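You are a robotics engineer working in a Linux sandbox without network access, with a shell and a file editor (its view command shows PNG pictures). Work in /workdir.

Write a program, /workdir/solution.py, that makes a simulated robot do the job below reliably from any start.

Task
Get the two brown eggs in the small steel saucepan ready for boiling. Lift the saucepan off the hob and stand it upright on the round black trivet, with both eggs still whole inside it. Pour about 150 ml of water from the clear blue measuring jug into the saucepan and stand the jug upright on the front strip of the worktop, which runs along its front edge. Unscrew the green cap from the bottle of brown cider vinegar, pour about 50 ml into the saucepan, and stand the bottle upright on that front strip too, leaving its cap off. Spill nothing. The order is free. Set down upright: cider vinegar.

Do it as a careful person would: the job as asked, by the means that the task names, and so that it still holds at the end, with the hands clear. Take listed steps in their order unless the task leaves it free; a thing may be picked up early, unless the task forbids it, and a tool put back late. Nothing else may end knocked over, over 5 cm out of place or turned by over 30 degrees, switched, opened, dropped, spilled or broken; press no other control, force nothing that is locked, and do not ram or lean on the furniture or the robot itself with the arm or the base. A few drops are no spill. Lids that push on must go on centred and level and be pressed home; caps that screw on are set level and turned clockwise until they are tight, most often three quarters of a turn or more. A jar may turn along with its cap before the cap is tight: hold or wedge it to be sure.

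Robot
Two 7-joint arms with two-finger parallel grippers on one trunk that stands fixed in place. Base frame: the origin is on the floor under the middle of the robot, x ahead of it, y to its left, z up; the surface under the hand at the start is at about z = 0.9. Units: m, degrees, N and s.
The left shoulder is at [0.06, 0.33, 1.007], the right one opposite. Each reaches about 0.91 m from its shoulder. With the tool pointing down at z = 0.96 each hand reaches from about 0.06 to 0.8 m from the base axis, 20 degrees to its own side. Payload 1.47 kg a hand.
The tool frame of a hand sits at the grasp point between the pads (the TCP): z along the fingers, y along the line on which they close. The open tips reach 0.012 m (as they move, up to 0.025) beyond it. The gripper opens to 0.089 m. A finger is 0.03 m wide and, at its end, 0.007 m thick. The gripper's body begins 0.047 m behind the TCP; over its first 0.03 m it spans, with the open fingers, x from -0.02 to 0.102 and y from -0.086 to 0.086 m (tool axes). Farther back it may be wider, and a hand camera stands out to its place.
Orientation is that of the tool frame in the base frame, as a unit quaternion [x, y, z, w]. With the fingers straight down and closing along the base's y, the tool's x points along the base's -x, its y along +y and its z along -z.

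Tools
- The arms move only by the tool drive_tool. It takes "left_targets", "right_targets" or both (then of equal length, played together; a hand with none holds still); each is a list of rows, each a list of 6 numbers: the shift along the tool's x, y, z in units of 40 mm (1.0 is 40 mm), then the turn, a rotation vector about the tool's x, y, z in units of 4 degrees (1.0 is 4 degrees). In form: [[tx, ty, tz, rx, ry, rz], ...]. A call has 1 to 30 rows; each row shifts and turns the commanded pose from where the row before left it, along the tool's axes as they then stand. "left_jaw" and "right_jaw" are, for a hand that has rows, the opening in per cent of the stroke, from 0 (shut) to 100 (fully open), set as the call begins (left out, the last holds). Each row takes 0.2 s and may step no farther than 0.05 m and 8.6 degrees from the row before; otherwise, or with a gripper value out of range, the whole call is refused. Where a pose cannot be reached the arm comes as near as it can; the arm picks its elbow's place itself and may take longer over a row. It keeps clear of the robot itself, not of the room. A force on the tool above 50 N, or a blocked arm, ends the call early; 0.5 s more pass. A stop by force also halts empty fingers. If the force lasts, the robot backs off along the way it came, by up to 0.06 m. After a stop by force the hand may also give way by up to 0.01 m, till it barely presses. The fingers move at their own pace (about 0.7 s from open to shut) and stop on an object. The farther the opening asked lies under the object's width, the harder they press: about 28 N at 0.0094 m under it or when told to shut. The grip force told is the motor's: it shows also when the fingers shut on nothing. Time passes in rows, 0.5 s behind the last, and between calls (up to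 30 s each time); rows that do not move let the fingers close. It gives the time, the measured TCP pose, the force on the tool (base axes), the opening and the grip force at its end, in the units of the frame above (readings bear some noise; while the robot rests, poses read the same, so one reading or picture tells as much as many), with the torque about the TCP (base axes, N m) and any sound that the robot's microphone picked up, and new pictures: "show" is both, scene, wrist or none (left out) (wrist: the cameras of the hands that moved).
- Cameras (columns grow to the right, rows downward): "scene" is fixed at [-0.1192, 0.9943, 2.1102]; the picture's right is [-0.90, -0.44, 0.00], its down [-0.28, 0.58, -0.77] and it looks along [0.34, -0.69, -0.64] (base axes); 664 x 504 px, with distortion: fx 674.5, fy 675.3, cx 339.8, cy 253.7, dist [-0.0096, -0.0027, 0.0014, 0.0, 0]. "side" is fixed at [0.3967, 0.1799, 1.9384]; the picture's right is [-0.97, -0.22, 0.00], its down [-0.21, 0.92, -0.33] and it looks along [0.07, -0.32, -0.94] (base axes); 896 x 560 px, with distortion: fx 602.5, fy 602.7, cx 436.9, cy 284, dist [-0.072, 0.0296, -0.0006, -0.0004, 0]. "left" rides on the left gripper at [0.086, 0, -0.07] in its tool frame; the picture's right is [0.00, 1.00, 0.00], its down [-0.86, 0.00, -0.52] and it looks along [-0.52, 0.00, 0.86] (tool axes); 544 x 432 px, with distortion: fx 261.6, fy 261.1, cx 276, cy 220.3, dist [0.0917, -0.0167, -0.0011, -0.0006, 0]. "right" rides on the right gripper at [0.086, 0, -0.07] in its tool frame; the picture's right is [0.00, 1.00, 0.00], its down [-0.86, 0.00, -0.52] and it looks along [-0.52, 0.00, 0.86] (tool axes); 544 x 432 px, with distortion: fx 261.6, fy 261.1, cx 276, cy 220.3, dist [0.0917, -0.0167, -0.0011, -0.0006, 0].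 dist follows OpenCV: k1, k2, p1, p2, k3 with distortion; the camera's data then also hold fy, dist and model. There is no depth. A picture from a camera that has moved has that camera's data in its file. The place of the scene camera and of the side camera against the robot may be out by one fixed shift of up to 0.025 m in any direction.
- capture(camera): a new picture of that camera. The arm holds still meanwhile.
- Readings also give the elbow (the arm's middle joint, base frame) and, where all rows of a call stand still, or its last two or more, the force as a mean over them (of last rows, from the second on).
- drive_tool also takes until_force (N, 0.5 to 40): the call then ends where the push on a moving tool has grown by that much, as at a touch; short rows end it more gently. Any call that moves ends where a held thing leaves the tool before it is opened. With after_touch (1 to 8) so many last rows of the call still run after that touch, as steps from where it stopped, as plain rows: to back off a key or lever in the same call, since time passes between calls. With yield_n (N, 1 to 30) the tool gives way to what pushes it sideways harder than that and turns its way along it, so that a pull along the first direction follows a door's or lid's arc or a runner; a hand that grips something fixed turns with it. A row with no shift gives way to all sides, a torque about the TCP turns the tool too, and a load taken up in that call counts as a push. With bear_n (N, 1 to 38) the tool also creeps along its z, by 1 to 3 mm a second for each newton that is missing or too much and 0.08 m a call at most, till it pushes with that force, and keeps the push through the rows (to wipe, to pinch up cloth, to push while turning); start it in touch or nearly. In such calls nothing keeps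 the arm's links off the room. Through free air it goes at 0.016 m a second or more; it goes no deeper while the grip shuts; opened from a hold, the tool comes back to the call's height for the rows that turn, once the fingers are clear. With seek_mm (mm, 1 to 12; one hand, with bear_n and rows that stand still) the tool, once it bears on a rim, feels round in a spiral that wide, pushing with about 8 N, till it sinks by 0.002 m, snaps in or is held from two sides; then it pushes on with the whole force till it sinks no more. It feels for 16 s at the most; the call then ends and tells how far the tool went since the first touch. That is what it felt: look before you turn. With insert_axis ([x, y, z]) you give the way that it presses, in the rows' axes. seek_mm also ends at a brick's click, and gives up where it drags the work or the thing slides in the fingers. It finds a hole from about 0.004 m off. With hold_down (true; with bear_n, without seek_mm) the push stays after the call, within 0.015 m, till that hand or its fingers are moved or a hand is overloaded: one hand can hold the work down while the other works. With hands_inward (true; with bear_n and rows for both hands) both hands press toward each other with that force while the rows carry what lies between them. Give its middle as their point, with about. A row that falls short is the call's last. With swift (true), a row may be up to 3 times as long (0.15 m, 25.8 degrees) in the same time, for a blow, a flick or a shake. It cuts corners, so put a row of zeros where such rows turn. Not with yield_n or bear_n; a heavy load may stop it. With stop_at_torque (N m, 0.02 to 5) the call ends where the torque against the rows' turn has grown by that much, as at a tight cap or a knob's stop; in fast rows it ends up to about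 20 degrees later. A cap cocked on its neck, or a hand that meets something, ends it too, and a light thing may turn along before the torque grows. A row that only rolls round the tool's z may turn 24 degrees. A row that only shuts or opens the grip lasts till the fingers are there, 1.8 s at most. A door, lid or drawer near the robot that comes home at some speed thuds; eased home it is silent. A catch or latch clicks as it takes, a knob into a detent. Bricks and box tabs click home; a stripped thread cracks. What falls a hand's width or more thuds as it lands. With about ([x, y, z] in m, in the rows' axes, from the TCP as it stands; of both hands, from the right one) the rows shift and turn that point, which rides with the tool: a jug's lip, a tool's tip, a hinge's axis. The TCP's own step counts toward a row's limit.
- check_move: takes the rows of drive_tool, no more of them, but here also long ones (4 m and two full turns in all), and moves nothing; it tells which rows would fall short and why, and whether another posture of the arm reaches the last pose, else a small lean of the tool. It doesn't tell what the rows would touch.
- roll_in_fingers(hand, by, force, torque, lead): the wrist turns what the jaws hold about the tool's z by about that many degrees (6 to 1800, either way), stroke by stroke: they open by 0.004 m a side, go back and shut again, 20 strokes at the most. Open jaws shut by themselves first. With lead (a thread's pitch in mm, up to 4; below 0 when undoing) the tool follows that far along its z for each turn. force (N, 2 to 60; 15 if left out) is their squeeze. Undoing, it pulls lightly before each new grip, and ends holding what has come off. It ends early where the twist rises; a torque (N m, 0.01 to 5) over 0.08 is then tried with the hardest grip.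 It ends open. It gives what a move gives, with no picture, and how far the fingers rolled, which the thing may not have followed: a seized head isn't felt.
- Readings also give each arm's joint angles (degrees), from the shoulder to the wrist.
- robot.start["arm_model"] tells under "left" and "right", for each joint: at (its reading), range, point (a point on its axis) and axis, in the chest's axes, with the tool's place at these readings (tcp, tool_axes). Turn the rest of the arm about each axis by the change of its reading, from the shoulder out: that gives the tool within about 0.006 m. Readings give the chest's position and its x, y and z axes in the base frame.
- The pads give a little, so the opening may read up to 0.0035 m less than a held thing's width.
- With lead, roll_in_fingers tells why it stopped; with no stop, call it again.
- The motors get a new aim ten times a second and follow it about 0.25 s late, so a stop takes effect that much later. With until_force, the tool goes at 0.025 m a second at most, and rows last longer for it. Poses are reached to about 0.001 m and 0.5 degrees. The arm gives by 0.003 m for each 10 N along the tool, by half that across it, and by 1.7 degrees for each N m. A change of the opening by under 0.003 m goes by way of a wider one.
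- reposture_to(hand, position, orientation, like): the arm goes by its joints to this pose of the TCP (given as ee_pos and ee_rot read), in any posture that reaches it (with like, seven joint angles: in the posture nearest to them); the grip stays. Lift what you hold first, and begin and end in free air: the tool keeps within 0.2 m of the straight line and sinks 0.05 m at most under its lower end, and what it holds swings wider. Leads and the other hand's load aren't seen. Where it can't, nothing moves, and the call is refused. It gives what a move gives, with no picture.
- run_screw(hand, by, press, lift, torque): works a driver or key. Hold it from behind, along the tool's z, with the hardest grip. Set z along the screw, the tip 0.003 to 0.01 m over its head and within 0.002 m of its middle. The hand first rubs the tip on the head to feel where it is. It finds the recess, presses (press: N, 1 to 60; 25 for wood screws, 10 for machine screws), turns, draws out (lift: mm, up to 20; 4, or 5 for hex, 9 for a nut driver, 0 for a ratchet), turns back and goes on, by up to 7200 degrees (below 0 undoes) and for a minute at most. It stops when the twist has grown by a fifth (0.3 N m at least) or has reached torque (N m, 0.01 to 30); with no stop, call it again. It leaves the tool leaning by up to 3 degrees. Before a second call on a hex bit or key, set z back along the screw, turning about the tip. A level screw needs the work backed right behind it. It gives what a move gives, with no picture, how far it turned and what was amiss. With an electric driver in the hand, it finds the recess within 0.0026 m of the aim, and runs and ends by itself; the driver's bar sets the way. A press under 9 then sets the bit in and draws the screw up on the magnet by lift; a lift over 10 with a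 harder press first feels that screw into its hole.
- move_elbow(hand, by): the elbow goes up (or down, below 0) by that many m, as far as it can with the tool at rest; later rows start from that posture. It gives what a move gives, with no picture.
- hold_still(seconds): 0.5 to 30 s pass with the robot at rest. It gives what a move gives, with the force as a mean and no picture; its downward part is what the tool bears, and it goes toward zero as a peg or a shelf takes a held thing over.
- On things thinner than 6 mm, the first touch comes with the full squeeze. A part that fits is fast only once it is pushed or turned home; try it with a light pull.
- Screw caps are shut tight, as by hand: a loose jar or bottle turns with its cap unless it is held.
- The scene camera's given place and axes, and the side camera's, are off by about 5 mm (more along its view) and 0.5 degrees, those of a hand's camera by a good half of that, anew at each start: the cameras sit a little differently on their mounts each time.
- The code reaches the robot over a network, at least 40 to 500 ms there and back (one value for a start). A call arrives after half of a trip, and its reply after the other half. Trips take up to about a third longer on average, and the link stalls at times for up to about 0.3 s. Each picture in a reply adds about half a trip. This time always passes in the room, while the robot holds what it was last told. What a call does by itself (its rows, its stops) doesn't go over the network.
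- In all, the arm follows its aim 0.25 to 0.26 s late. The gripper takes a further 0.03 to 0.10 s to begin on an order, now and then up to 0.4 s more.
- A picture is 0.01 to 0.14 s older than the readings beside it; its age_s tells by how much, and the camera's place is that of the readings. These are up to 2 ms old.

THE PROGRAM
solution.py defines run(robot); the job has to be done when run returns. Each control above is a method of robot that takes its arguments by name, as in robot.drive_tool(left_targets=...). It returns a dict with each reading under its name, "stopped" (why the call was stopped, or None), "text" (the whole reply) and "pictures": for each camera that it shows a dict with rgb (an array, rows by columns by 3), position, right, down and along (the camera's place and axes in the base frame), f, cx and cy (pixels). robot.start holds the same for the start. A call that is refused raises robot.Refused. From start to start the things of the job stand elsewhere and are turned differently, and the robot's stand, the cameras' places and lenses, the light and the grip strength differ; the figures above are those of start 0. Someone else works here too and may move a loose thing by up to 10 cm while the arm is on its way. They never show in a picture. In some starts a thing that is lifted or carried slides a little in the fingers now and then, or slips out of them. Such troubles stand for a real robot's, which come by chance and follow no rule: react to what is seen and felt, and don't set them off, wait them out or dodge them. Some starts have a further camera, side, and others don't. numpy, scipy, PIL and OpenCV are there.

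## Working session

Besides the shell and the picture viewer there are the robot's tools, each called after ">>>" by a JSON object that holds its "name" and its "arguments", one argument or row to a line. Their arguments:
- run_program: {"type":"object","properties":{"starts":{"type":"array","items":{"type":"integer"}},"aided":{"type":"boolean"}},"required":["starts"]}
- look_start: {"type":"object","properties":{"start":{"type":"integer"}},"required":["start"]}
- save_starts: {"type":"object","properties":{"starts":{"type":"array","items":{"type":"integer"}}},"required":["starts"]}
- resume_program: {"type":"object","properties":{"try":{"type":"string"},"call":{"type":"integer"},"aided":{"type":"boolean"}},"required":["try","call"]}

Start 0 reads:
time: 0.0
left_ee_pos: [0.2973, 0.1196, 1.2904]
left_ee_rot: [0.0, 1.0, 0.0, 0.0]
left_wrist_force: [-0.6, 0.0, 0.5]
left_ft_torque: [0.0, 0.02, -0.02]
left_grip_width: 0.0887
left_finger_force: 0.0
left_joint angles: [42.0, -14.3, -0.3, 75.4, -0.1, 118.9, -138.3]
left_elbow: [0.0472, 0.3467, 1.3049]
right_ee_pos: [0.3447, -0.1856, 1.2441]
right_ee_rot: [0.0, 1.0, 0.0, 0.0]
right_wrist_force: [0.2, 0.1, 0.1]
right_ft_torque: [0.04, -0.02, 0.01]
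right_grip_width: 0.0889
right_finger_force: 0.0
right_joint angles: [72.8, -24.8, -28.8, 89.5, -12.6, 112.0, -138.5]
right_elbow: [0.061, -0.4133, 1.2952]
chest position: [0.0001, -0.0001, 1.0068]
chest axes: [[1.0, 0.0, 0.0], [0.0, 1.0, 0.0], [0.0, 0.0, 1.0]]
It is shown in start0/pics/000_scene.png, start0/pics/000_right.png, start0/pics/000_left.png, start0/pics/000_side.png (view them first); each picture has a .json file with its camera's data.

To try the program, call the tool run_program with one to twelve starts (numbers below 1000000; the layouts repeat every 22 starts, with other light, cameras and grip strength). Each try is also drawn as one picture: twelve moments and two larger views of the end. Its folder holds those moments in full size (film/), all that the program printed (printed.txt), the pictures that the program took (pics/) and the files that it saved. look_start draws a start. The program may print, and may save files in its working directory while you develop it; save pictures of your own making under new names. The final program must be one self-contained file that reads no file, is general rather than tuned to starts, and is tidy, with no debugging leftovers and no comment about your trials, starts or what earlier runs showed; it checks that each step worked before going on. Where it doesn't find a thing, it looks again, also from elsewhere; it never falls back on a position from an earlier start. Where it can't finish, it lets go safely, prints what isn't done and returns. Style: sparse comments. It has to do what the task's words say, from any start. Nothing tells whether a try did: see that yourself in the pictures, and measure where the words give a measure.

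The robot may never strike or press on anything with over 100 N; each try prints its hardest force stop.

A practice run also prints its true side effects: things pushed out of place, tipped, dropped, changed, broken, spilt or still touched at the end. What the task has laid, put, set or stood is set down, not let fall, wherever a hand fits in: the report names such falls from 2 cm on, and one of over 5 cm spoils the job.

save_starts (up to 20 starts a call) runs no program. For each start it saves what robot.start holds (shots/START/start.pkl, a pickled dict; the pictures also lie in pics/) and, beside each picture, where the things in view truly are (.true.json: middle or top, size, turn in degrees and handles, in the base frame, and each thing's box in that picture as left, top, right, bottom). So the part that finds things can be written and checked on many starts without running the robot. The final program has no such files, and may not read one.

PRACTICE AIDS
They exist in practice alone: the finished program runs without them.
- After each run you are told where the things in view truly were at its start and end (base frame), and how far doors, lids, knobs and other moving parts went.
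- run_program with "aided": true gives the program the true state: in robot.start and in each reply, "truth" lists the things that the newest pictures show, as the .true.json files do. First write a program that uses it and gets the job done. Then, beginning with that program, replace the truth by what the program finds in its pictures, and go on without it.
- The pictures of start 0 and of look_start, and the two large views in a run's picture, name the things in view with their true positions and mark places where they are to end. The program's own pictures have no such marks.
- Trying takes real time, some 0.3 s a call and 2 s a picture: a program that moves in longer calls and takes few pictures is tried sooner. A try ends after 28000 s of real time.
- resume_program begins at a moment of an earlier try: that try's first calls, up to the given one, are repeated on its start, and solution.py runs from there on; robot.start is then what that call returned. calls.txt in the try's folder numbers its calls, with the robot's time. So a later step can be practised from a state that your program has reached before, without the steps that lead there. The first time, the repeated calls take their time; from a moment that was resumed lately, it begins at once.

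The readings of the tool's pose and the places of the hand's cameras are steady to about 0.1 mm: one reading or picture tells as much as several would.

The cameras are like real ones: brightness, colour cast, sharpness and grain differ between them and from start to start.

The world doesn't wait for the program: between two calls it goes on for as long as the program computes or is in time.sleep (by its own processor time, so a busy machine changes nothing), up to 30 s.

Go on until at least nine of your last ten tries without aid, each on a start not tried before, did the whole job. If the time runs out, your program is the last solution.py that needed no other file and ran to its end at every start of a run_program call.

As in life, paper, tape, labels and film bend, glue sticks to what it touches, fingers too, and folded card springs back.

```bash
cd /workdir; ls -laR . | head -50; nproc; free -g; python3 -c "import cv2, scipy, numpy; print(cv2.__version__, scipy.__version__, numpy.__version__)"; pip list 2>/dev/null
```

```text
.:
total 16
drwxr-xr-x  4 agent agent 4096 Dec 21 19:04 .
drwxr-xr-x 22 root  root  4096 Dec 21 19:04 ..
drwxr-xr-x  2 agent agent 4096 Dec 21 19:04 pics
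drwxr-xr-x  3 agent agent 4096 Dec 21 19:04 start0

./pics:
total 8
drwxr-xr-x 2 agent agent 4096 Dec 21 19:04 .
drwxr-xr-x 4 agent agent 4096 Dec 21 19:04 ..

./start0:
total 12
drwxr-xr-x 3 agent agent 4096 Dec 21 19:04 .
drwxr-xr-x 4 agent agent 4096 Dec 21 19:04 ..
drwxr-xr-x 2 agent agent 4096 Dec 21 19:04 pics

./start0/pics:
total 1868
drwxr-xr-x 2 agent agent   4096 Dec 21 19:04 .
drwxr-xr-x 3 agent agent   4096 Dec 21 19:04 ..
-rw-r--r-- 1 agent agent    274 Jan  1  1970 000_left.json
-rw-r--r-- 1 agent agent 323314 Jan  1  1970 000_left.png
-rw-r--r-- 1 agent agent    274 Jan  1  1970 000_right.json
-rw-r--r-- 1 agent agent 350403 Jan  1  1970 000_right.png
-rw-r--r-- 1 agent agent    275 Jan  1  1970 000_scene.json
-rw-r--r-- 1 agent agent 509769 Jan  1  1970 000_scene.png
-rw-r--r-- 1 agent agent    277 Jan  1  1970 000_side.json
-rw-r--r-- 1 agent agent 699025 Jan  1  1970 000_side.png
2
               total        used        free      shared  buff/cache   available
Mem:               3           0           3           0           0           3
Swap:              0           0           0
4.12.0 1.16.1 2.3.5
```

View /workdir/start0/pics/000_scene.png

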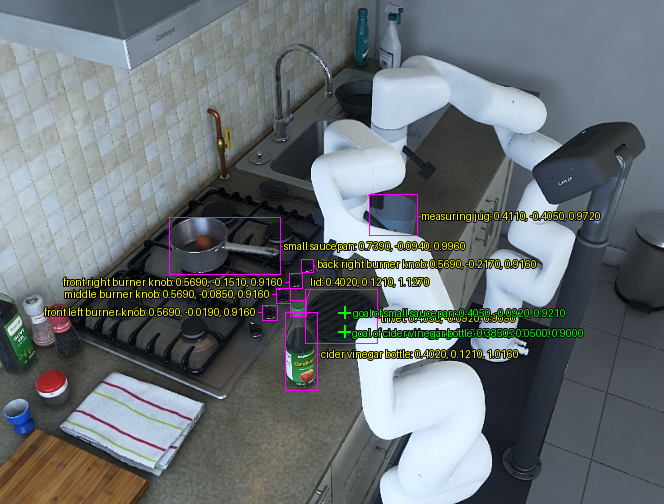

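View /workdir/start0/pics/000_side.png

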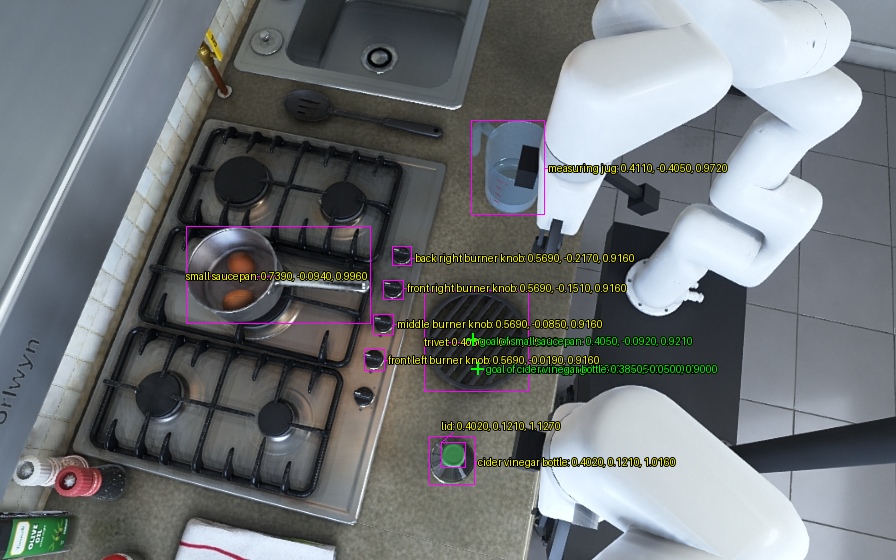

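View /workdir/start0/pics/000_left.png

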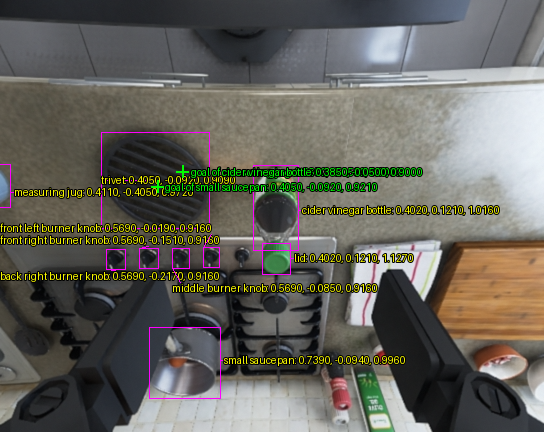

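View /workdir/start0/pics/000_right.png

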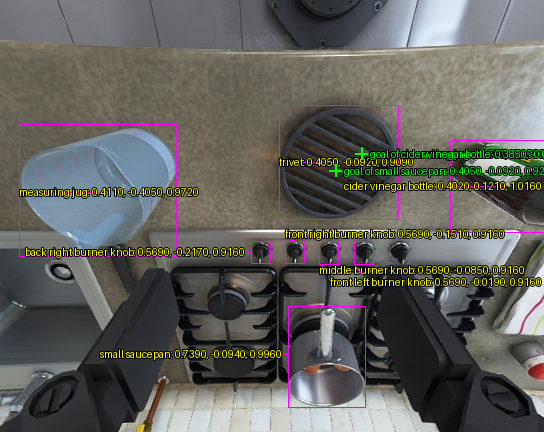

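>>> {"name": "save_starts", "arguments": {
  "starts": [0,1,2,3,4,5,6,7,8,9,10,11,12,13,14,15,16,17,18,19]
}}

```text
shots/0: start.pkl, pics/000_scene.true.json, pics/000_right.true.json, pics/000_left.true.json, pics/000_side.true.json
shots/1: start.pkl, pics/000_scene.true.json, pics/000_right.true.json, pics/000_left.true.json, pics/000_side.true.json
shots/2: start.pkl, pics/000_scene.true.json, pics/000_right.true.json, pics/000_left.true.json, pics/000_side.true.json
shots/3: start.pkl, pics/000_scene.true.json, pics/000_right.true.json, pics/000_left.true.json, pics/000_side.true.json
shots/4: start.pkl, pics/000_scene.true.json, pics/000_right.true.json, pics/000_left.true.json, pics/000_side.true.json
shots/5: start.pkl, pics/000_scene.true.json, pics/000_right.true.json, pics/000_left.true.json, pics/000_side.true.json
shots/6: start.pkl, pics/000_scene.true.json, pics/000_right.true.json, pics/000_left.true.json, pics/000_side.true.json
shots/7: start.pkl, pics/000_scene.true.json, pics/000_right.true.json, pics/000_left.true.json, pics/000_side.true.json
shots/8: start.pkl, pics/000_scene.true.json, pics/000_right.true.json, pics/000_left.true.json, pics/000_side.true.json
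shots/9: start.pkl, pics/000_scene.true.json, pics/000_right.true.json, pics/000_left.true.json, pics/000_side.true.json
shots/10: start.pkl, pics/000_scene.true.json, pics/000_right.true.json, pics/000_left.true.json, pics/000_side.true.json
shots/11: start.pkl, pics/000_scene.true.json, pics/000_right.true.json, pics/000_left.true.json, pics/000_side.true.json
shots/12: start.pkl, pics/000_scene.true.json, pics/000_right.true.json, pics/000_left.true.json, pics/000_side.true.json
shots/13: start.pkl, pics/000_scene.true.json, pics/000_right.true.json, pics/000_left.true.json, pics/000_side.true.json
shots/14: start.pkl, pics/000_scene.true.json, pics/000_right.true.json, pics/000_left.true.json, pics/000_side.true.json
shots/15: start.pkl, pics/000_scene.true.json, pics/000_right.true.json, pics/000_left.true.json, pics/000_side.true.json
shots/16: start.pkl, pics/000_scene.true.json, pics/000_right.true.json, pics/000_left.true.json, pics/000_side.true.json
shots/17: start.pkl, pics/000_scene.true.json, pics/000_right.true.json, pics/000_left.true.json, pics/000_side.true.json
shots/18: start.pkl, pics/000_scene.true.json, pics/000_right.true.json, pics/000_left.true.json, pics/000_side.true.json
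shots/19: start.pkl, pics/000_scene.true.json, pics/000_right.true.json, pics/000_left.true.json, pics/000_side.true.json
```

```bash
cd /workdir; cat start0/pics/*.json; ls -R shots | head -40
```

```text
{"position": [0.2107, 0.1194, 1.3606], "right": [0.0005, 1.0, -0.0009], "down": [0.855, 0.0001, 0.5185], "along": [0.5185, -0.0011, -0.855], "f": 261.6, "cx": 276.0, "cy": 220.3, "fy": 261.1, "dist": [0.0917, -0.0167, -0.0011, -0.0006, 0], "model": "radial", "age_s": 0.115}{"position": [0.2587, -0.1849, 1.3138], "right": [0.0004, 1.0, -0.0012], "down": [0.855, 0.0003, 0.5187], "along": [0.5187, -0.0013, -0.855], "f": 261.6, "cx": 276.0, "cy": 220.3, "fy": 261.1, "dist": [0.0917, -0.0167, -0.0011, -0.0006, 0], "model": "radial", "age_s": 0.11}{"position": [-0.1192, 0.9943, 2.1102], "right": [-0.8983, -0.4393, 0.0], "down": [-0.2814, 0.5754, -0.768], "along": [0.3374, -0.6899, -0.6405], "f": 674.5, "cx": 339.8, "cy": 253.7, "fy": 675.3, "dist": [-0.0096, -0.0027, 0.0014, 0.0, 0], "model": "radial", "age_s": 0.106}{"position": [0.3967, 0.1799, 1.9384], "right": [-0.9744, -0.2248, 0.0], "down": [-0.2119, 0.9186, -0.3334], "along": [0.075, -0.3249, -0.9428], "f": 602.5, "cx": 436.9, "cy": 284.0, "fy": 602.7, "dist": [-0.072, 0.0296, -0.0006, -0.0004, 0], "model": "radial", "age_s": 0.117}shots:
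0
1
10
11
12
13
14
15
16
17
18
19
2
3
4
5
6
7
8
9

shots/0:
pics
start.pkl

shots/0/pics:
000_left.json
000_left.png
000_left.true.json
000_right.json
000_right.png
000_right.true.json
000_scene.json
000_scene.png
000_scene.true.json
000_side.json
000_side.png
000_side.true.json
```

>>> {"name": "save_starts", "arguments": {
  "starts": [20,21,22,23,24,25,26,27,28,29,30,31,32,33,34,35,36,37,38,39]
}}

```text
shots/20: start.pkl, pics/000_scene.true.json, pics/000_right.true.json, pics/000_left.true.json, pics/000_side.true.json
shots/21: start.pkl, pics/000_scene.true.json, pics/000_right.true.json, pics/000_left.true.json, pics/000_side.true.json
shots/22: start.pkl, pics/000_scene.true.json, pics/000_right.true.json, pics/000_left.true.json, pics/000_side.true.json
shots/23: start.pkl, pics/000_scene.true.json, pics/000_right.true.json, pics/000_left.true.json, pics/000_side.true.json
shots/24: start.pkl, pics/000_scene.true.json, pics/000_right.true.json, pics/000_left.true.json, pics/000_side.true.json
shots/25: start.pkl, pics/000_scene.true.json, pics/000_right.true.json, pics/000_left.true.json, pics/000_side.true.json
shots/26: start.pkl, pics/000_scene.true.json, pics/000_right.true.json, pics/000_left.true.json, pics/000_side.true.json
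shots/27: start.pkl, pics/000_scene.true.json, pics/000_right.true.json, pics/000_left.true.json, pics/000_side.true.json
shots/28: start.pkl, pics/000_scene.true.json, pics/000_right.true.json, pics/000_left.true.json, pics/000_side.true.json
shots/29: start.pkl, pics/000_scene.true.json, pics/000_right.true.json, pics/000_left.true.json, pics/000_side.true.json
shots/30: start.pkl, pics/000_scene.true.json, pics/000_right.true.json, pics/000_left.true.json, pics/000_side.true.json
shots/31: start.pkl, pics/000_scene.true.json, pics/000_right.true.json, pics/000_left.true.json, pics/000_side.true.json
shots/32: start.pkl, pics/000_scene.true.json, pics/000_right.true.json, pics/000_left.true.json, pics/000_side.true.json
shots/33: start.pkl, pics/000_scene.true.json, pics/000_right.true.json, pics/000_left.true.json, pics/000_side.true.json
shots/34: start.pkl, pics/000_scene.true.json, pics/000_right.true.json, pics/000_left.true.json, pics/000_side.true.json
shots/35: start.pkl, pics/000_scene.true.json, pics/000_right.true.json, pics/000_left.true.json, pics/000_side.true.json
shots/36: start.pkl, pics/000_scene.true.json, pics/000_right.true.json, pics/000_left.true.json, pics/000_side.true.json
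shots/37: start.pkl, pics/000_scene.true.json, pics/000_right.true.json, pics/000_left.true.json, pics/000_side.true.json
shots/38: start.pkl, pics/000_scene.true.json, pics/000_right.true.json, pics/000_left.true.json, pics/000_side.true.json
shots/39: start.pkl, pics/000_scene.true.json, pics/000_right.true.json, pics/000_left.true.json, pics/000_side.true.json
```

```bash
cd /workdir; cat shots/0/pics/000_side.true.json; echo; python3 -c "
import pickle,pprint
d=pickle.load(open('shots/0/start.pkl','rb'))
for k,v in d.items():
    if k=='pictures':
        for c,p in v.items(): print(c,{a:(b.shape if a=='rgb' else b) for a,b in p.items()})
    else: print(k, ':', v)
"
```

```text
{"time_s": 0.0, "things": [{"name": "small saucepan", "centre": [0.739, -0.094, 0.996], "size": [0.306, 0.15, 0.092], "yaw": -175.0, "tilt": 0, "foot_top_z": [0.95, 1.042], "handles": [[0.653, -0.101, 1.024]], "box": [186, 226, 370, 323]}, {"name": "trivet", "centre": [0.405, -0.092, 0.909], "size": [0.18, 0.18, 0.018], "yaw": 65.0, "tilt": 0, "foot_top_z": [0.9, 0.918], "box": [424, 290, 528, 391]}, {"name": "measuring jug", "centre": [0.411, -0.405, 0.972], "size": [0.173, 0.12, 0.145], "yaw": -29.0, "tilt": 0, "foot_top_z": [0.9, 1.045], "handles": [[0.481, -0.445, 0.98]], "box": [471, 120, 544, 214]}, {"name": "front worktop strip", "top": [0.385, -0.05, 0.9], "size": [2.2, 0.22], "yaw": -90.0}, {"name": "cider vinegar bottle", "centre": [0.402, 0.121, 1.016], "size": [0.066, 0.066, 0.233], "yaw": -124.0, "tilt": 0, "foot_top_z": [0.9, 1.133], "box": [429, 436, 474, 484]}, {"name": "lid", "centre": [0.402, 0.121, 1.127], "size": [0.032, 0.032, 0.018], "yaw": -124.0, "tilt": 0, "foot_top_z": [1.118, 1.136], "box": [441, 442, 465, 467]}, {"name": "back right burner knob", "centre": [0.569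, -0.217, 0.916], "handles": [[0.569, -0.217, 0.926]], "moves": "turns", "axis": [0.0, 0.0, 1.0], "pivot": [0.569, -0.217, 0.905], "now": 0.0, "shut_open": [0.0, 150.0], "box": [392, 246, 411, 265]}, {"name": "front right burner knob", "centre": [0.569, -0.151, 0.916], "handles": [[0.569, -0.151, 0.926]], "moves": "turns", "axis": [0.0, 0.0, 1.0], "pivot": [0.569, -0.151, 0.905], "now": 0.0, "shut_open": [0.0, 150.0], "box": [383, 280, 403, 299]}, {"name": "middle burner knob", "centre": [0.569, -0.085, 0.916], "handles": [[0.569, -0.085, 0.926]], "moves": "turns", "axis": [0.0, 0.0, 1.0], "pivot": [0.569, -0.085, 0.905], "now": 0.0, "shut_open": [0.0, 150.0], "box": [373, 314, 393, 334]}, {"name": "front left burner knob", "centre": [0.569, -0.019, 0.916], "handles": [[0.569, -0.019, 0.926]], "moves": "turns", "axis": [0.0, 0.0, 1.0], "pivot": [0.569, -0.019, 0.905], "now": 0.0, "shut_open": [0.0, 150.0], "box": [364, 349, 384, 370]}]}
stopped : None
text : time: 0.0
left_ee_pos: [0.2973, 0.1196, 1.2904]
left_ee_rot: [0.0, 1.0, 0.0, 0.0]
left_wrist_force: [-0.6, 0.0, 0.5]
left_ft_torque: [0.0, 0.02, -0.02]
left_grip_width: 0.0887
left_finger_force: 0.0
left_joint angles: [42.0, -14.3, -0.3, 75.4, -0.1, 118.9, -138.3]
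left_elbow: [0.0472, 0.3467, 1.3049]
right_ee_pos: [0.3447, -0.1856, 1.2441]
right_ee_rot: [0.0, 1.0, 0.0, 0.0]
right_wrist_force: [0.2, 0.1, 0.1]
right_ft_torque: [0.04, -0.02, 0.01]
right_grip_width: 0.0889
right_finger_force: 0.0
right_joint angles: [72.8, -24.8, -28.8, 89.5, -12.6, 112.0, -138.5]
right_elbow: [0.061, -0.4133, 1.2952]
chest position: [0.0001, -0.0001, 1.0068]
chest axes: [[1.0, 0.0, 0.0], [0.0, 1.0, 0.0], [0.0, 0.0, 1.0]]
time : 0.0
left_ee_pos : [0.2973, 0.1196, 1.2904]
left_ee_rot : [0.0, 1.0, 0.0, 0.0]
left_wrist_force : [-0.6, 0.0, 0.5]
left_ft_torque : [0.0, 0.02, -0.02]
left_grip_width : 0.0887
left_finger_force : 0.0
left_joint angles : [42.0, -14.3, -0.3, 75.4, -0.1, 118.9, -138.3]
left_elbow : [0.0472, 0.3467, 1.3049]
right_ee_pos : [0.3447, -0.1856, 1.2441]
right_ee_rot : [0.0, 1.0, 0.0, 0.0]
right_wrist_force : [0.2, 0.1, 0.1]
right_ft_torque : [0.04, -0.02, 0.01]
right_grip_width : 0.0889
right_finger_force : 0.0
right_joint angles : [72.8, -24.8, -28.8, 89.5, -12.6, 112.0, -138.5]
right_elbow : [0.061, -0.4133, 1.2952]
chest position : [0.0001, -0.0001, 1.0068]
chest axes : [[1.0, 0.0, 0.0], [0.0, 1.0, 0.0], [0.0, 0.0, 1.0]]
scene {'position': array([-0.1192,  0.9943,  2.1102]), 'right': array([-0.8983, -0.4393,  0.    ]), 'down': array([-0.2814,  0.5754, -0.768 ]), 'along': array([ 0.3374, -0.6899, -0.6405]), 'f': 674.5, 'cx': 339.8, 'cy': 253.7, 'fy': 675.3, 'dist': array([-0.0096, -0.0027,  0.0014,  0.    ,  0.    ]), 'model': 'radial', 'age_s': 0.106, 'rgb': (504, 664, 3)}
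right {'position': array([ 0.2587, -0.1849,  1.3138]), 'right': array([ 4.0e-04,  1.0e+00, -1.2e-03]), 'down': array([8.550e-01, 3.000e-04, 5.187e-01]), 'along': array([ 0.5187, -0.0013, -0.855 ]), 'f': 261.6, 'cx': 276.0, 'cy': 220.3, 'fy': 261.1, 'dist': array([ 0.0917, -0.0167, -0.0011, -0.0006,  0.    ]), 'model': 'radial', 'age_s': 0.11, 'rgb': (432, 544, 3)}
left {'position': array([0.2107, 0.1194, 1.3606]), 'right': array([ 5.e-04,  1.e+00, -9.e-04]), 'down': array([8.550e-01, 1.000e-04, 5.185e-01]), 'along': array([ 0.5185, -0.0011, -0.855 ]), 'f': 261.6, 'cx': 276.0, 'cy': 220.3, 'fy': 261.1, 'dist': array([ 0.0917, -0.0167, -0.0011, -0.0006,  0.    ]), 'model': 'radial', 'age_s': 0.115, 'rgb': (432, 544, 3)}
side {'position': array([0.3967, 0.1799, 1.9384]), 'right': array([-0.9744, -0.2248,  0.    ]), 'down': array([-0.2119,  0.9186, -0.3334]), 'along': array([ 0.075 , -0.3249, -0.9428]), 'f': 602.5, 'cx': 436.9, 'cy': 284.0, 'fy': 602.7, 'dist': array([-0.072 ,  0.0296, -0.0006, -0.0004,  0.    ]), 'model': 'radial', 'age_s': 0.117, 'rgb': (560, 896, 3)}
arm_model : {'left': {'at': [41.99, -14.28, -0.28, 75.4, -0.1, 118.88, -138.32], 'range': [[-175.0, 175.0], [-116.0, 118.0], [-175.0, 175.0], [-3.0, 181.0], [-175.0, 175.0], [-95.0, 178.0], [-175.0, 175.0]], 'point': [[0.06, 0.33, 0.0], [0.06, 0.33, 0.0], [0.0063, 0.3784, 0.2839], [0.0443, 0.3445, 0.2969], [0.2404, 0.17, 0.5302], [0.2404, 0.17, 0.5302], [0.2972, 0.1195, 0.4332]], 'axis': [[0.0, 0.0, -1.0], [0.669, 0.7433, 0.0], [0.1834, -0.165, -0.9691], [0.6655, 0.7464, -0.0012], [-0.654, 0.5823, -0.4829], [0.6649, 0.747, 0.0003], [-0.0002, -0.0002, 1.0]], 'slides': [False, False, False, False, False, False, False], 'tcp': [0.2972, 0.1196, 0.2834], 'tool_axes': [[-1.0, -0.0001, -0.0002], [-0.0001, 1.0, 0.0002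], [0.0002, 0.0002, -1.0]]}, 'right': {'at': [72.84, -24.77, -28.81, 89.52, -12.58, 112.01, -138.48], 'range': [[-175.0, 175.0], [-116.0, 118.0], [-175.0, 175.0], [-3.0, 181.0], [-175.0, 175.0], [-95.0, 178.0], [-175.0, 175.0]], 'point': [[0.06, -0.33, 0.0], [0.06, -0.33, 0.0], [0.0238, -0.4473, 0.266], [0.0603, -0.4148, 0.2853], [0.288, -0.2358, 0.4838], [0.288, -0.2358, 0.4838], [0.3449, -0.1854, 0.3868]], 'axis': [[0.0, 0.0, 1.0], [-0.9555, 0.2951, 0.0], [-0.1236, -0.4003, 0.908], [-0.7081, 0.6767, 0.2019], [0.6942, 0.6146, 0.3748], [-0.6628, 0.7488, -0.0001], [0.0001, 0.0, -1.0]], 'slides': [False, False, False, False, False, False, False], 'tcp': [0.3449, -0.1854, 0.237], 'tool_axes': [[-1.0, 0.0, -0.0001], [0.0, 1.0, 0.0], [0.0001, 0.0, -1.0]]}}
```

```bash
cd /workdir; cat > tab.py <<'E'
import json,glob,pickle,sys,os
def truth(s):
    T={}
    for f in glob.glob(f'shots/{s}/pics/*.true.json'):
        for t in json.load(open(f))['things']: T[t['name']]=t
    return T
if __name__=='__main__':
  for s in sorted(int(x) for x in os.listdir('shots')):
    T=truth(s); d=pickle.load(open(f'shots/{s}/start.pkl','rb'))
    print(s, list(d['pictures']), d['left_ee_pos'], d['right_ee_pos'], d['chest position'])
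    for n in ['small saucepan','trivet','measuring jug','cider vinegar bottle','lid','front worktop strip']:
        t=T.get(n)
        if t: print('   ',n[:12].ljust(12), t.get('centre',t.get('top')), t['size'], t['yaw'], t.get('foot_top_z'), t.get('handles'))
    print('    other', [n for n in T if n not in ['small saucepan','trivet','measuring jug','cider vinegar bottle','lid','front worktop strip'] and 'knob' not in n], [T[n]['centre'] for n in T if 'knob' in n][:1])
E
python3 tab.py | head -200
```

```text
0 ['scene', 'right', 'left', 'side'] [0.2973, 0.1196, 1.2904] [0.3447, -0.1856, 1.2441] [0.0001, -0.0001, 1.0068]
    small saucep [0.739, -0.094, 0.996] [0.306, 0.15, 0.092] -175.0 [0.95, 1.042] [[0.653, -0.101, 1.024]]
    trivet       [0.405, -0.092, 0.909] [0.18, 0.18, 0.018] 65.0 [0.9, 0.918] None
    measuring ju [0.411, -0.405, 0.972] [0.173, 0.12, 0.145] -29.0 [0.9, 1.045] [[0.481, -0.445, 0.98]]
    cider vinega [0.402, 0.121, 1.016] [0.066, 0.066, 0.233] -124.0 [0.9, 1.133] None
    lid          [0.402, 0.121, 1.127] [0.032, 0.032, 0.018] -124.0 [1.118, 1.136] None
    front workto [0.385, -0.05, 0.9] [2.2, 0.22] -90.0 None None
    other [] [[0.569, -0.217, 0.916]]
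1 ['scene', 'right', 'left', 'side'] [0.3393, 0.1952, 1.2441] [0.3681, -0.1337, 1.2441] [0.0002, -0.0002, 1.007]
    small saucep [0.789, -0.045, 0.996] [0.306, 0.15, 0.092] -176.0 [0.95, 1.042] [[0.703, -0.051, 1.024]]
    trivet       [0.484, -0.016, 0.909] [0.18, 0.18, 0.018] -49.0 [0.9, 0.918] None
    measuring ju [0.502, -0.299, 0.972] [0.173, 0.12, 0.145] -80.0 [0.9, 1.045] [[0.516, -0.379, 0.98]]
    cider vinega [0.454, 0.18, 1.016] [0.066, 0.066, 0.233] -25.0 [0.9, 1.133] None
    lid          [0.454, 0.18, 1.127] [0.032, 0.032, 0.018] -25.0 [1.118, 1.136] None
    front workto [0.435, 0.0, 0.9] [2.2, 0.22] -90.0 None None
    other [] [[0.619, -0.101, 0.916]]
2 ['scene', 'right', 'left', 'side'] [0.2904, 0.1355, 1.2877] [0.3489, -0.1778, 1.2439] [-0.0, 0.0002, 1.007]
    small saucep [0.839, -0.094, 0.996] [0.306, 0.15, 0.092] -175.0 [0.95, 1.042] [[0.753, -0.101, 1.024]]
    trivet       [0.434, -0.081, 0.909] [0.18, 0.18, 0.018] 82.0 [0.9, 0.918] None
    measuring ju [0.563, -0.317, 0.972] [0.173, 0.12, 0.145] 0.0 [0.9, 1.045] [[0.643, -0.317, 0.98]]
    cider vinega [0.496, 0.117, 1.016] [0.066, 0.066, 0.233] 25.0 [0.9, 1.133] None
    lid          [0.496, 0.117, 1.127] [0.032, 0.032, 0.018] 25.0 [1.118, 1.136] None
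    front workto [0.485, -0.05, 0.9] [2.2, 0.22] -90.0 None None
    other [] []
3 ['scene', 'right', 'left', 'side'] [0.2754, 0.2784, 1.3032] [0.46, -0.0487, 1.2438] [-0.0, -0.0001, 1.0069]
    small saucep [0.839, 0.105, 0.996] [0.306, 0.15, 0.092] -176.0 [0.95, 1.042] [[0.753, 0.099, 1.024]]
    trivet       [0.458, 0.119, 0.909] [0.18, 0.18, 0.018] -72.0 [0.9, 0.918] None
    measuring ju [0.551, -0.128, 0.972] [0.173, 0.12, 0.145] -9.0 [0.9, 1.045] [[0.631, -0.14, 0.98]]
    cider vinega [0.533, 0.37, 1.016] [0.066, 0.066, 0.233] 91.0 [0.9, 1.133] None
    lid          [0.533, 0.37, 1.127] [0.032, 0.032, 0.018] 91.0 [1.118, 1.136] None
    front workto [0.485, 0.15, 0.9] [2.2, 0.22] -90.0 None None
    other [] [[0.669, -0.017, 0.916]]
4 ['scene', 'right', 'left', 'side'] [0.2768, 0.2769, 1.2439] [0.3181, -0.0377, 1.2438] [-0.0002, 0.0, 1.007]
    small saucep [0.839, 0.155, 0.996] [0.306, 0.15, 0.092] -176.0 [0.95, 1.042] [[0.753, 0.149, 1.024]]
    trivet       [0.515, 0.187, 0.909] [0.18, 0.18, 0.018] 90.0 [0.9, 0.918] None
    measuring ju [0.49, -0.139, 0.972] [0.173, 0.12, 0.145] -87.0 [0.9, 1.045] [[0.494, -0.219, 0.98]]
    cider vinega [0.552, 0.407, 1.016] [0.066, 0.066, 0.233] 152.0 [0.9, 1.133] None
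    lid          [0.552, 0.407, 1.127] [0.032, 0.032, 0.018] 152.0 [1.118, 1.136] None
    front workto [0.485, 0.2, 0.9] [2.2, 0.22] -90.0 None None
    other [] []
5 ['scene', 'right', 'left', 'side'] [0.245, 0.2068, 1.3084] [0.3135, -0.0655, 1.2442] [-0.0001, 0.0001, 1.0071]
    small saucep [0.839, 0.105, 0.996] [0.306, 0.15, 0.092] -176.0 [0.95, 1.042] [[0.753, 0.099, 1.024]]
    trivet       [0.493, 0.017, 0.909] [0.18, 0.18, 0.018] 94.0 [0.9, 0.918] None
    measuring ju [0.518, -0.196, 0.972] [0.173, 0.12, 0.145] 92.0 [0.9, 1.045] [[0.515, -0.116, 0.98]]
    cider vinega [0.55, 0.296, 1.016] [0.066, 0.066, 0.233] 11.0 [0.9, 1.133] None
    lid          [0.55, 0.296, 1.127] [0.032, 0.032, 0.018] 11.0 [1.118, 1.136] None
    front workto [0.485, 0.15, 0.9] [2.2, 0.22] -90.0 None None
    other [] []
6 ['scene', 'right', 'left', 'side'] [0.3432, 0.1886, 1.244] [0.3094, -0.0837, 1.2439] [-0.0001, -0.0001, 1.007]
    small saucep [0.789, 0.056, 0.996] [0.306, 0.15, 0.092] -175.0 [0.95, 1.042] [[0.703, 0.049, 1.024]]
    trivet       [0.487, 0.043, 0.909] [0.18, 0.18, 0.018] -179.0 [0.9, 0.918] None
    measuring ju [0.462, -0.164, 0.972] [0.173, 0.12, 0.145] -164.0 [0.9, 1.045] [[0.385, -0.186, 0.98]]
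    cider vinega [0.476, 0.259, 1.016] [0.066, 0.066, 0.233] 42.0 [0.9, 1.133] None
    lid          [0.476, 0.259, 1.127] [0.032, 0.032, 0.018] 42.0 [1.118, 1.136] None
    front workto [0.435, 0.1, 0.9] [2.2, 0.22] -90.0 None None
    other [] [[0.619, 0.197, 0.916]]
7 ['scene', 'right', 'left', 'side'] [0.2992, 0.2526, 1.2664] [0.4595, -0.0554, 1.244] [-0.0, 0.0, 1.007]
    small saucep [0.789, 0.105, 0.996] [0.306, 0.15, 0.092] -176.0 [0.95, 1.042] [[0.703, 0.099, 1.024]]
    trivet       [0.476, 0.106, 0.909] [0.18, 0.18, 0.018] 168.0 [0.9, 0.918] None
    measuring ju [0.455, -0.171, 0.972] [0.173, 0.12, 0.145] -47.0 [0.9, 1.045] [[0.51, -0.23, 0.98]]
    cider vinega [0.503, 0.324, 1.016] [0.066, 0.066, 0.233] 123.0 [0.9, 1.133] None
    lid          [0.503, 0.324, 1.127] [0.032, 0.032, 0.018] 123.0 [1.118, 1.136] None
    front workto [0.435, 0.15, 0.9] [2.2, 0.22] -90.0 None None
    other ['medium burner cap', 'medium burner crown'] [[0.619, -0.017, 0.916]]
8 ['scene', 'right', 'left', 'side'] [0.3089, 0.3446, 1.244] [0.3323, -0.44, 1.2723] [-0.0001, -0.0001, 1.007]
    small saucep [0.839, 0.155, 0.996] [0.306, 0.15, 0.092] -176.0 [0.95, 1.042] [[0.753, 0.149, 1.024]]
    trivet       [0.546, 0.2, 0.909] [0.18, 0.18, 0.018] -174.0 [0.9, 0.918] None
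    measuring ju [0.486, -0.13, 0.972] [0.173, 0.12, 0.145] -63.0 [0.9, 1.045] [[0.523, -0.201, 0.98]]
    cider vinega [0.505, 0.414, 1.016] [0.066, 0.066, 0.233] 150.0 [0.9, 1.133] None
    lid          [0.505, 0.414, 1.127] [0.032, 0.032, 0.018] 150.0 [1.118, 1.136] None
    front workto [0.485, 0.2, 0.9] [2.2, 0.22] -90.0 None None
    other [] []
9 ['scene', 'right', 'left', 'side'] [0.2545, 0.1944, 1.3255] [0.4609, -0.0403, 1.2439] [0.0002, 0.0, 1.007]
    small saucep [0.739, 0.105, 0.996] [0.306, 0.15, 0.092] -176.0 [0.95, 1.042] [[0.653, 0.099, 1.024]]
    trivet       [0.423, 0.144, 0.909] [0.18, 0.18, 0.018] -18.0 [0.9, 0.918] None
    measuring ju [0.424, -0.157, 0.972] [0.173, 0.12, 0.145] 132.0 [0.9, 1.045] [[0.37, -0.098, 0.98]]
    cider vinega [0.434, 0.357, 1.016] [0.066, 0.066, 0.233] -36.0 [0.9, 1.133] None
    lid          [0.434, 0.357, 1.127] [0.032, 0.032, 0.018] -36.0 [1.118, 1.136] None
    front workto [0.385, 0.15, 0.9] [2.2, 0.22] -90.0 None None
    other ['medium burner cap', 'medium burner crown'] [[0.569, -0.017, 0.916]]
10 ['scene', 'right', 'left', 'side'] [0.3581, 0.1582, 1.2438] [0.3655, -0.1399, 1.2439] [-0.0001, -0.0002, 1.007]
    small saucep [0.789, -0.044, 0.996] [0.306, 0.15, 0.092] -175.0 [0.95, 1.042] [[0.703, -0.051, 1.024]]
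    trivet       [0.412, -0.073, 0.909] [0.18, 0.18, 0.018] -71.0 [0.9, 0.918] None
    measuring ju [0.493, -0.306, 0.972] [0.173, 0.12, 0.145] -158.0 [0.9, 1.045] [[0.419, -0.336, 0.98]]
    cider vinega [0.461, 0.155, 1.016] [0.066, 0.066, 0.233] 65.0 [0.9, 1.133] None
    lid          [0.461, 0.155, 1.127] [0.032, 0.032, 0.018] 65.0 [1.118, 1.136] None
    front workto [0.435, 0.0, 0.9] [2.2, 0.22] -90.0 None None
    other [] [[0.619, -0.167, 0.916]]
11 ['scene', 'right', 'left', 'side'] [0.3061, 0.0945, 1.2789] [0.3373, -0.1992, 1.267] [0.0, 0.0001, 1.0068]
    small saucep [0.839, -0.095, 0.996] [0.306, 0.15, 0.092] -176.0 [0.95, 1.042] [[0.753, -0.101, 1.024]]
    trivet       [0.439, -0.045, 0.909] [0.18, 0.18, 0.018] 153.0 [0.9, 0.918] None
    measuring ju [0.523, -0.296, 0.972] [0.173, 0.12, 0.145] -166.0 [0.9, 1.045] [[0.445, -0.315, 0.98]]
    cider vinega [0.533, 0.138, 1.016] [0.066, 0.066, 0.233] 22.0 [0.9, 1.133] None
    lid          [0.533, 0.138, 1.127] [0.032, 0.032, 0.018] 22.0 [1.118, 1.136] None
    front workto [0.485, -0.05, 0.9] [2.2, 0.22] -90.0 None None
    other [] []
12 ['scene', 'right', 'left', 'side'] [0.3134, 0.066, 1.2887] [0.2627, -0.1835, 1.3194] [0.0, -0.0001, 1.007]
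    small saucep [0.738, -0.195, 0.996] [0.306, 0.15, 0.092] -176.0 [0.95, 1.042] [[0.653, -0.201, 1.024]]
    trivet       [0.386, -0.099, 0.909] [0.18, 0.18, 0.018] 89.0 [0.9, 0.918] None
    measuring ju [0.402, -0.467, 0.972] [0.173, 0.12, 0.145] 52.0 [0.9, 1.045] [[0.452, -0.403, 0.98]]
    cider vinega [0.452, 0.067, 1.016] [0.066, 0.066, 0.233] 149.0 [0.9, 1.133] None
    lid          [0.452, 0.067, 1.127] [0.032, 0.032, 0.018] 149.0 [1.118, 1.136] None
    front workto [0.385, -0.15, 0.9] [2.2, 0.22] -90.0 None None
    other [] []
13 ['scene', 'right', 'left', 'side'] [0.2755, 0.2783, 1.2983] [0.3183, -0.0362, 1.2438] [0.0001, 0.0001, 1.007]
    small saucep [0.739, 0.105, 0.996] [0.306, 0.15, 0.092] -176.0 [0.95, 1.042] [[0.653, 0.099, 1.024]]
    trivet       [0.353, 0.156, 0.909] [0.18, 0.18, 0.018] 65.0 [0.9, 0.918] None
    measuring ju [0.401, -0.168, 0.972] [0.173, 0.12, 0.145] 10.0 [0.9, 1.045] [[0.48, -0.153, 0.98]]
    cider vinega [0.452, 0.332, 1.016] [0.066, 0.066, 0.233] -102.0 [0.9, 1.133] None
    lid          [0.452, 0.332, 1.127] [0.032, 0.032, 0.018] -102.0 [1.118, 1.136] None
    front workto [0.385, 0.15, 0.9] [2.2, 0.22] -90.0 None None
    other [] [[0.569, -0.017, 0.916]]
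14 ['scene', 'right', 'left', 'side'] [0.3112, 0.0766, 1.244] [0.2632, -0.1828, 1.3241] [0.0001, -0.0, 1.0071]
    small saucep [0.689, -0.145, 0.996] [0.306, 0.15, 0.092] -176.0 [0.95, 1.042] [[0.603, -0.151, 1.024]]
    trivet       [0.285, -0.149, 0.909] [0.18, 0.18, 0.018] 100.0 [0.9, 0.918] None
    measuring ju [0.374, -0.445, 0.972] [0.173, 0.12, 0.145] -113.0 [0.9, 1.045] [[0.342, -0.519, 0.98]]
    cider vinega [0.357, 0.062, 1.016] [0.066, 0.066, 0.233] 34.0 [0.9, 1.133] None
    lid          [0.357, 0.062, 1.127] [0.032, 0.032, 0.018] 34.0 [1.118, 1.136] None
    front workto [0.335, -0.1, 0.9] [2.2, 0.22] -90.0 None None
    other [] [[0.519, -0.003, 0.916]]
15 ['scene', 'right', 'left', 'side'] [0.3133, 0.0659, 1.244] [0.3409, -0.1926, 1.244] [0.0, -0.0001, 1.0073]
    small saucep [0.739, -0.094, 0.996] [0.306, 0.15, 0.092] -175.0 [0.95, 1.042] [[0.653, -0.101, 1.024]]
    trivet       [0.361, -0.154, 0.909] [0.18, 0.18, 0.018] -35.0 [0.9, 0.918] None
    measuring ju [0.415, -0.403, 0.972] [0.173, 0.12, 0.145] 22.0 [0.9, 1.045] [[0.489, -0.373, 0.98]]
    cider vinega [0.443, 0.119, 1.016] [0.066, 0.066, 0.233] -33.0 [0.9, 1.133] None
    lid          [0.443, 0.119, 1.127] [0.032, 0.032, 0.018] -33.0 [1.118, 1.136] None
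    front workto [0.385, -0.05, 0.9] [2.2, 0.22] -90.0 None None
    other [] [[0.569, -0.217, 0.916]]
16 ['scene', 'right', 'left', 'side'] [0.2502, 0.2004, 1.321] [0.3169, -0.0468, 1.2711] [-0.0, -0.0002, 1.007]
    small saucep [0.839, 0.105, 0.996] [0.306, 0.15, 0.092] -176.0 [0.95, 1.042] [[0.753, 0.099, 1.024]]
    trivet       [0.438, 0.147, 0.909] [0.18, 0.18, 0.018] 95.0 [0.9, 0.918] None
    measuring ju [0.538, -0.133, 0.972] [0.173, 0.12, 0.145] -11.0 [0.9, 1.045] [[0.617, -0.147, 0.98]]
    cider vinega [0.552, 0.317, 1.016] [0.066, 0.066, 0.233] -46.0 [0.9, 1.133] None
    lid          [0.552, 0.317, 1.127] [0.032, 0.032, 0.018] -46.0 [1.118, 1.136] None
    front workto [0.485, 0.15, 0.9] [2.2, 0.22] -90.0 None None
    other [] []
17 ['scene', 'right', 'left', 'side'] [0.3197, 0.2261, 1.2725] [0.3165, -0.0501, 1.2692] [-0.0001, 0.0, 1.0071]
    small saucep [0.839, 0.105, 0.996] [0.306, 0.15, 0.092] -176.0 [0.95, 1.042] [[0.753, 0.099, 1.024]]
    trivet       [0.542, 0.046, 0.909] [0.18, 0.18, 0.018] 89.0 [0.9, 0.918] None
    measuring ju [0.538, -0.196, 0.972] [0.173, 0.12, 0.145] 61.0 [0.9, 1.045] [[0.576, -0.126, 0.98]]
    cider vinega [0.508, 0.357, 1.016] [0.066, 0.066, 0.233] 146.0 [0.9, 1.133] None
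    lid          [0.508, 0.357, 1.127] [0.032, 0.032, 0.018] 146.0 [1.118, 1.136] None
    front workto [0.485, 0.15, 0.9] [2.2, 0.22] -90.0 None None
    other [] []
18 ['scene', 'right', 'left', 'side'] [0.2875, 0.2662, 1.3057] [0.4604, -0.0451, 1.2437] [-0.0001, 0.0001, 1.0069]
    small saucep [0.839, 0.105, 0.996] [0.306, 0.15, 0.092] -176.0 [0.95, 1.042] [[0.753, 0.099, 1.024]]
    trivet       [0.452, 0.062, 0.909] [0.18, 0.18, 0.018] 133.0 [0.9, 0.918] None
    measuring ju [0.51, -0.195, 0.972] [0.173, 0.12, 0.145] -90.0 [0.9, 1.045] [[0.51, -0.275, 0.98]]
    cider vinega [0.497, 0.315, 1.016] [0.066, 0.066, 0.233] 15.0 [0.9, 1.133] None
    lid          [0.497, 0.315, 1.127] [0.032, 0.032, 0.018] 15.0 [1.118, 1.136] None
    front workto [0.485, 0.15, 0.9] [2.2, 0.22] -90.0 None None
    other [] [[0.669, -0.017, 0.916]]
19 ['scene', 'right', 'left', 'side'] [0.3162, 0.0513, 1.2441] [0.261, -0.1859, 1.3251] [0.0001, 0.0001, 1.0071]
    small saucep [0.689, -0.145, 0.996] [0.306, 0.15, 0.092] -176.0 [0.95, 1.042] [[0.603, -0.151, 1.024]]
    trivet       [0.364, -0.127, 0.909] [0.18, 0.18, 0.018] -84.0 [0.9, 0.918] None
    measuring ju [0.378, -0.436, 0.972] [0.173, 0.12, 0.145] -163.0 [0.9, 1.045] [[0.301, -0.46, 0.98]]
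    cider vinega [0.398, 0.049, 1.016] [0.066, 0.066, 0.233] 61.0 [0.9, 1.133] None
    lid          [0.398, 0.049, 1.127] [0.032, 0.032, 0.018] 61.0 [1.118, 1.136] None
    front workto [0.335, -0.1, 0.9] [2.2, 0.22] -90.0 None None
    other [] [[0.519, -0.003, 0.916]]
20 ['scene', 'right', 'left', 'side'] [0.3264, 0.2167, 1.2441] [0.4599, -0.0495, 1.2439] [-0.0, -0.0001, 1.0068]
    small saucep [0.839, 0.105, 0.996] [0.306, 0.15, 0.092] -176.0 [0.95, 1.042] [[0.753, 0.099, 1.024]]
    trivet       [0.549, 0.08, 0.909] [0.18, 0.18, 0.018] 11.0 [0.9, 0.918] None
    measuring ju [0.542, -0.142, 0.972] [0.173, 0.12, 0.145] -33.0 [0.9, 1.045] [[0.61, -0.186, 0.98]]
    cider vinega [0.554, 0.308, 1.016] [0.066, 0.066, 0.233] -143.0 [0.9, 1.133] None
    lid          [0.554, 0.308, 1.127] [0.032, 0.032, 0.018] -143.0 [1.118, 1.136] None
    front workto [0.485, 0.15, 0.9] [2.2, 0.22] -90.0 None None
    other [] [[0.669, -0.017, 0.916]]
21 ['scene', 'right', 'left', 'side'] [0.2486, 0.2019, 1.3301] [0.4598, -0.0535, 1.2442] [-0.0001, 0.0001, 1.0071]
    small saucep [0.789, 0.105, 0.996] [0.306, 0.15, 0.092] -176.0 [0.95, 1.042] [[0.703, 0.099, 1.024]]
    trivet       [0.439, 0.191, 0.909] [0.18, 0.18, 0.018] 7.0 [0.9, 0.918] None
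    measuring ju [0.501, -0.167, 0.972] [0.173, 0.12, 0.145] 118.0 [0.9, 1.045] [[0.463, -0.096, 0.98]]
    cider vinega [0.465, 0.368, 1.016] [0.066, 0.066, 0.233] 13.0 [0.9, 1.133] None
    lid          [0.465, 0.368, 1.127] [0.032, 0.032, 0.018] 13.0 [1.118, 1.136] None
    front workto [0.435, 0.15, 0.9] [2.2, 0.22] -90.0 None None
    other ['medium burner cap', 'medium burner crown'] [[0.619, -0.017, 0.916]]
22 ['scene', 'right', 'left', 'side'] [0.3115, 0.0756, 1.244] [0.3419, -0.1907, 1.244] [-0.0001, 0.0, 1.0071]
    small saucep [0.739, -0.094, 0.996] [0.306, 0.15, 0.092] -175.0 [0.95, 1.042] [[0.653, -0.101, 1.024]]
    trivet       [0.405, -0.092, 0.909] [0.18, 0.18, 0.018] 65.0 [0.9, 0.918] None
    measuring ju [0.411, -0.405, 0.972] [0.173, 0.12, 0.145] -29.0 [0.9, 1.045] [[0.481, -0.445, 0.98]]
    cider vinega [0.402, 0.121, 1.016] [0.066, 0.066, 0.233] -124.0 [0.9, 1.133] None
    lid          [0.402, 0.121, 1.127] [0.032, 0.032, 0.018] -124.0 [1.118, 1.136] None
    front workto [0.385, -0.05, 0.9] [2.2, 0.22] -90.0 None None
    other [] [[0.569, -0.217, 0.916]]
23 ['scene', 'right', 'left', 'side'] [0.2869, 0.1424, 1.3157] [0.3032, -0.1029, 1.2861] [0.0001, -0.0, 1.007]
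    small saucep [0.789, -0.045, 0.996] [0.306, 0.15, 0.092] -176.0 [0.95, 1.042] [[0.703, -0.051, 1.024]]
    trivet       [0.484, -0.016, 0.909] [0.18, 0.18, 0.018] -49.0 [0.9, 0.918] None
    measuring ju [0.502, -0.299, 0.972] [0.173, 0.12, 0.145] -80.0 [0.9, 1.045] [[0.516, -0.379, 0.98]]
    cider vinega [0.454, 0.18, 1.016] [0.066, 0.066, 0.233] -25.0 [0.9, 1.133] None
    lid          [0.454, 0.18, 1.127] [0.032, 0.032, 0.018] -25.0 [1.118, 1.136] None
    front workto [0.435, 0.0, 0.9] [2.2, 0.22] -90.0 None None
    other [] []
24 ['scene', 'right', 'left', 'side'] [0.3679, 0.1344, 1.244] [0.2756, -0.1633, 1.3236] [0.0001, 0.0001, 1.007]
    small saucep [0.839, -0.095, 0.996] [0.306, 0.15, 0.092] -176.0 [0.95, 1.042] [[0.753, -0.101, 1.024]]
    trivet       [0.434, -0.081, 0.909] [0.18, 0.18, 0.018] 82.0 [0.9, 0.918] None
    measuring ju [0.563, -0.317, 0.972] [0.173, 0.12, 0.145] 0.0 [0.9, 1.045] [[0.643, -0.317, 0.98]]
    cider vinega [0.496, 0.117, 1.016] [0.066, 0.066, 0.233] 25.0 [0.9, 1.133] None
    lid          [0.496, 0.117, 1.127] [0.032, 0.032, 0.018] 25.0 [1.118, 1.136] None
    front workto [0.485, -0.05, 0.9] [2.2, 0.22] -90.0 None None
    other [] []Exception ignored on flushing sys.stdout:
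BrokenPipeError: [Errno 32] Broken pipe
```

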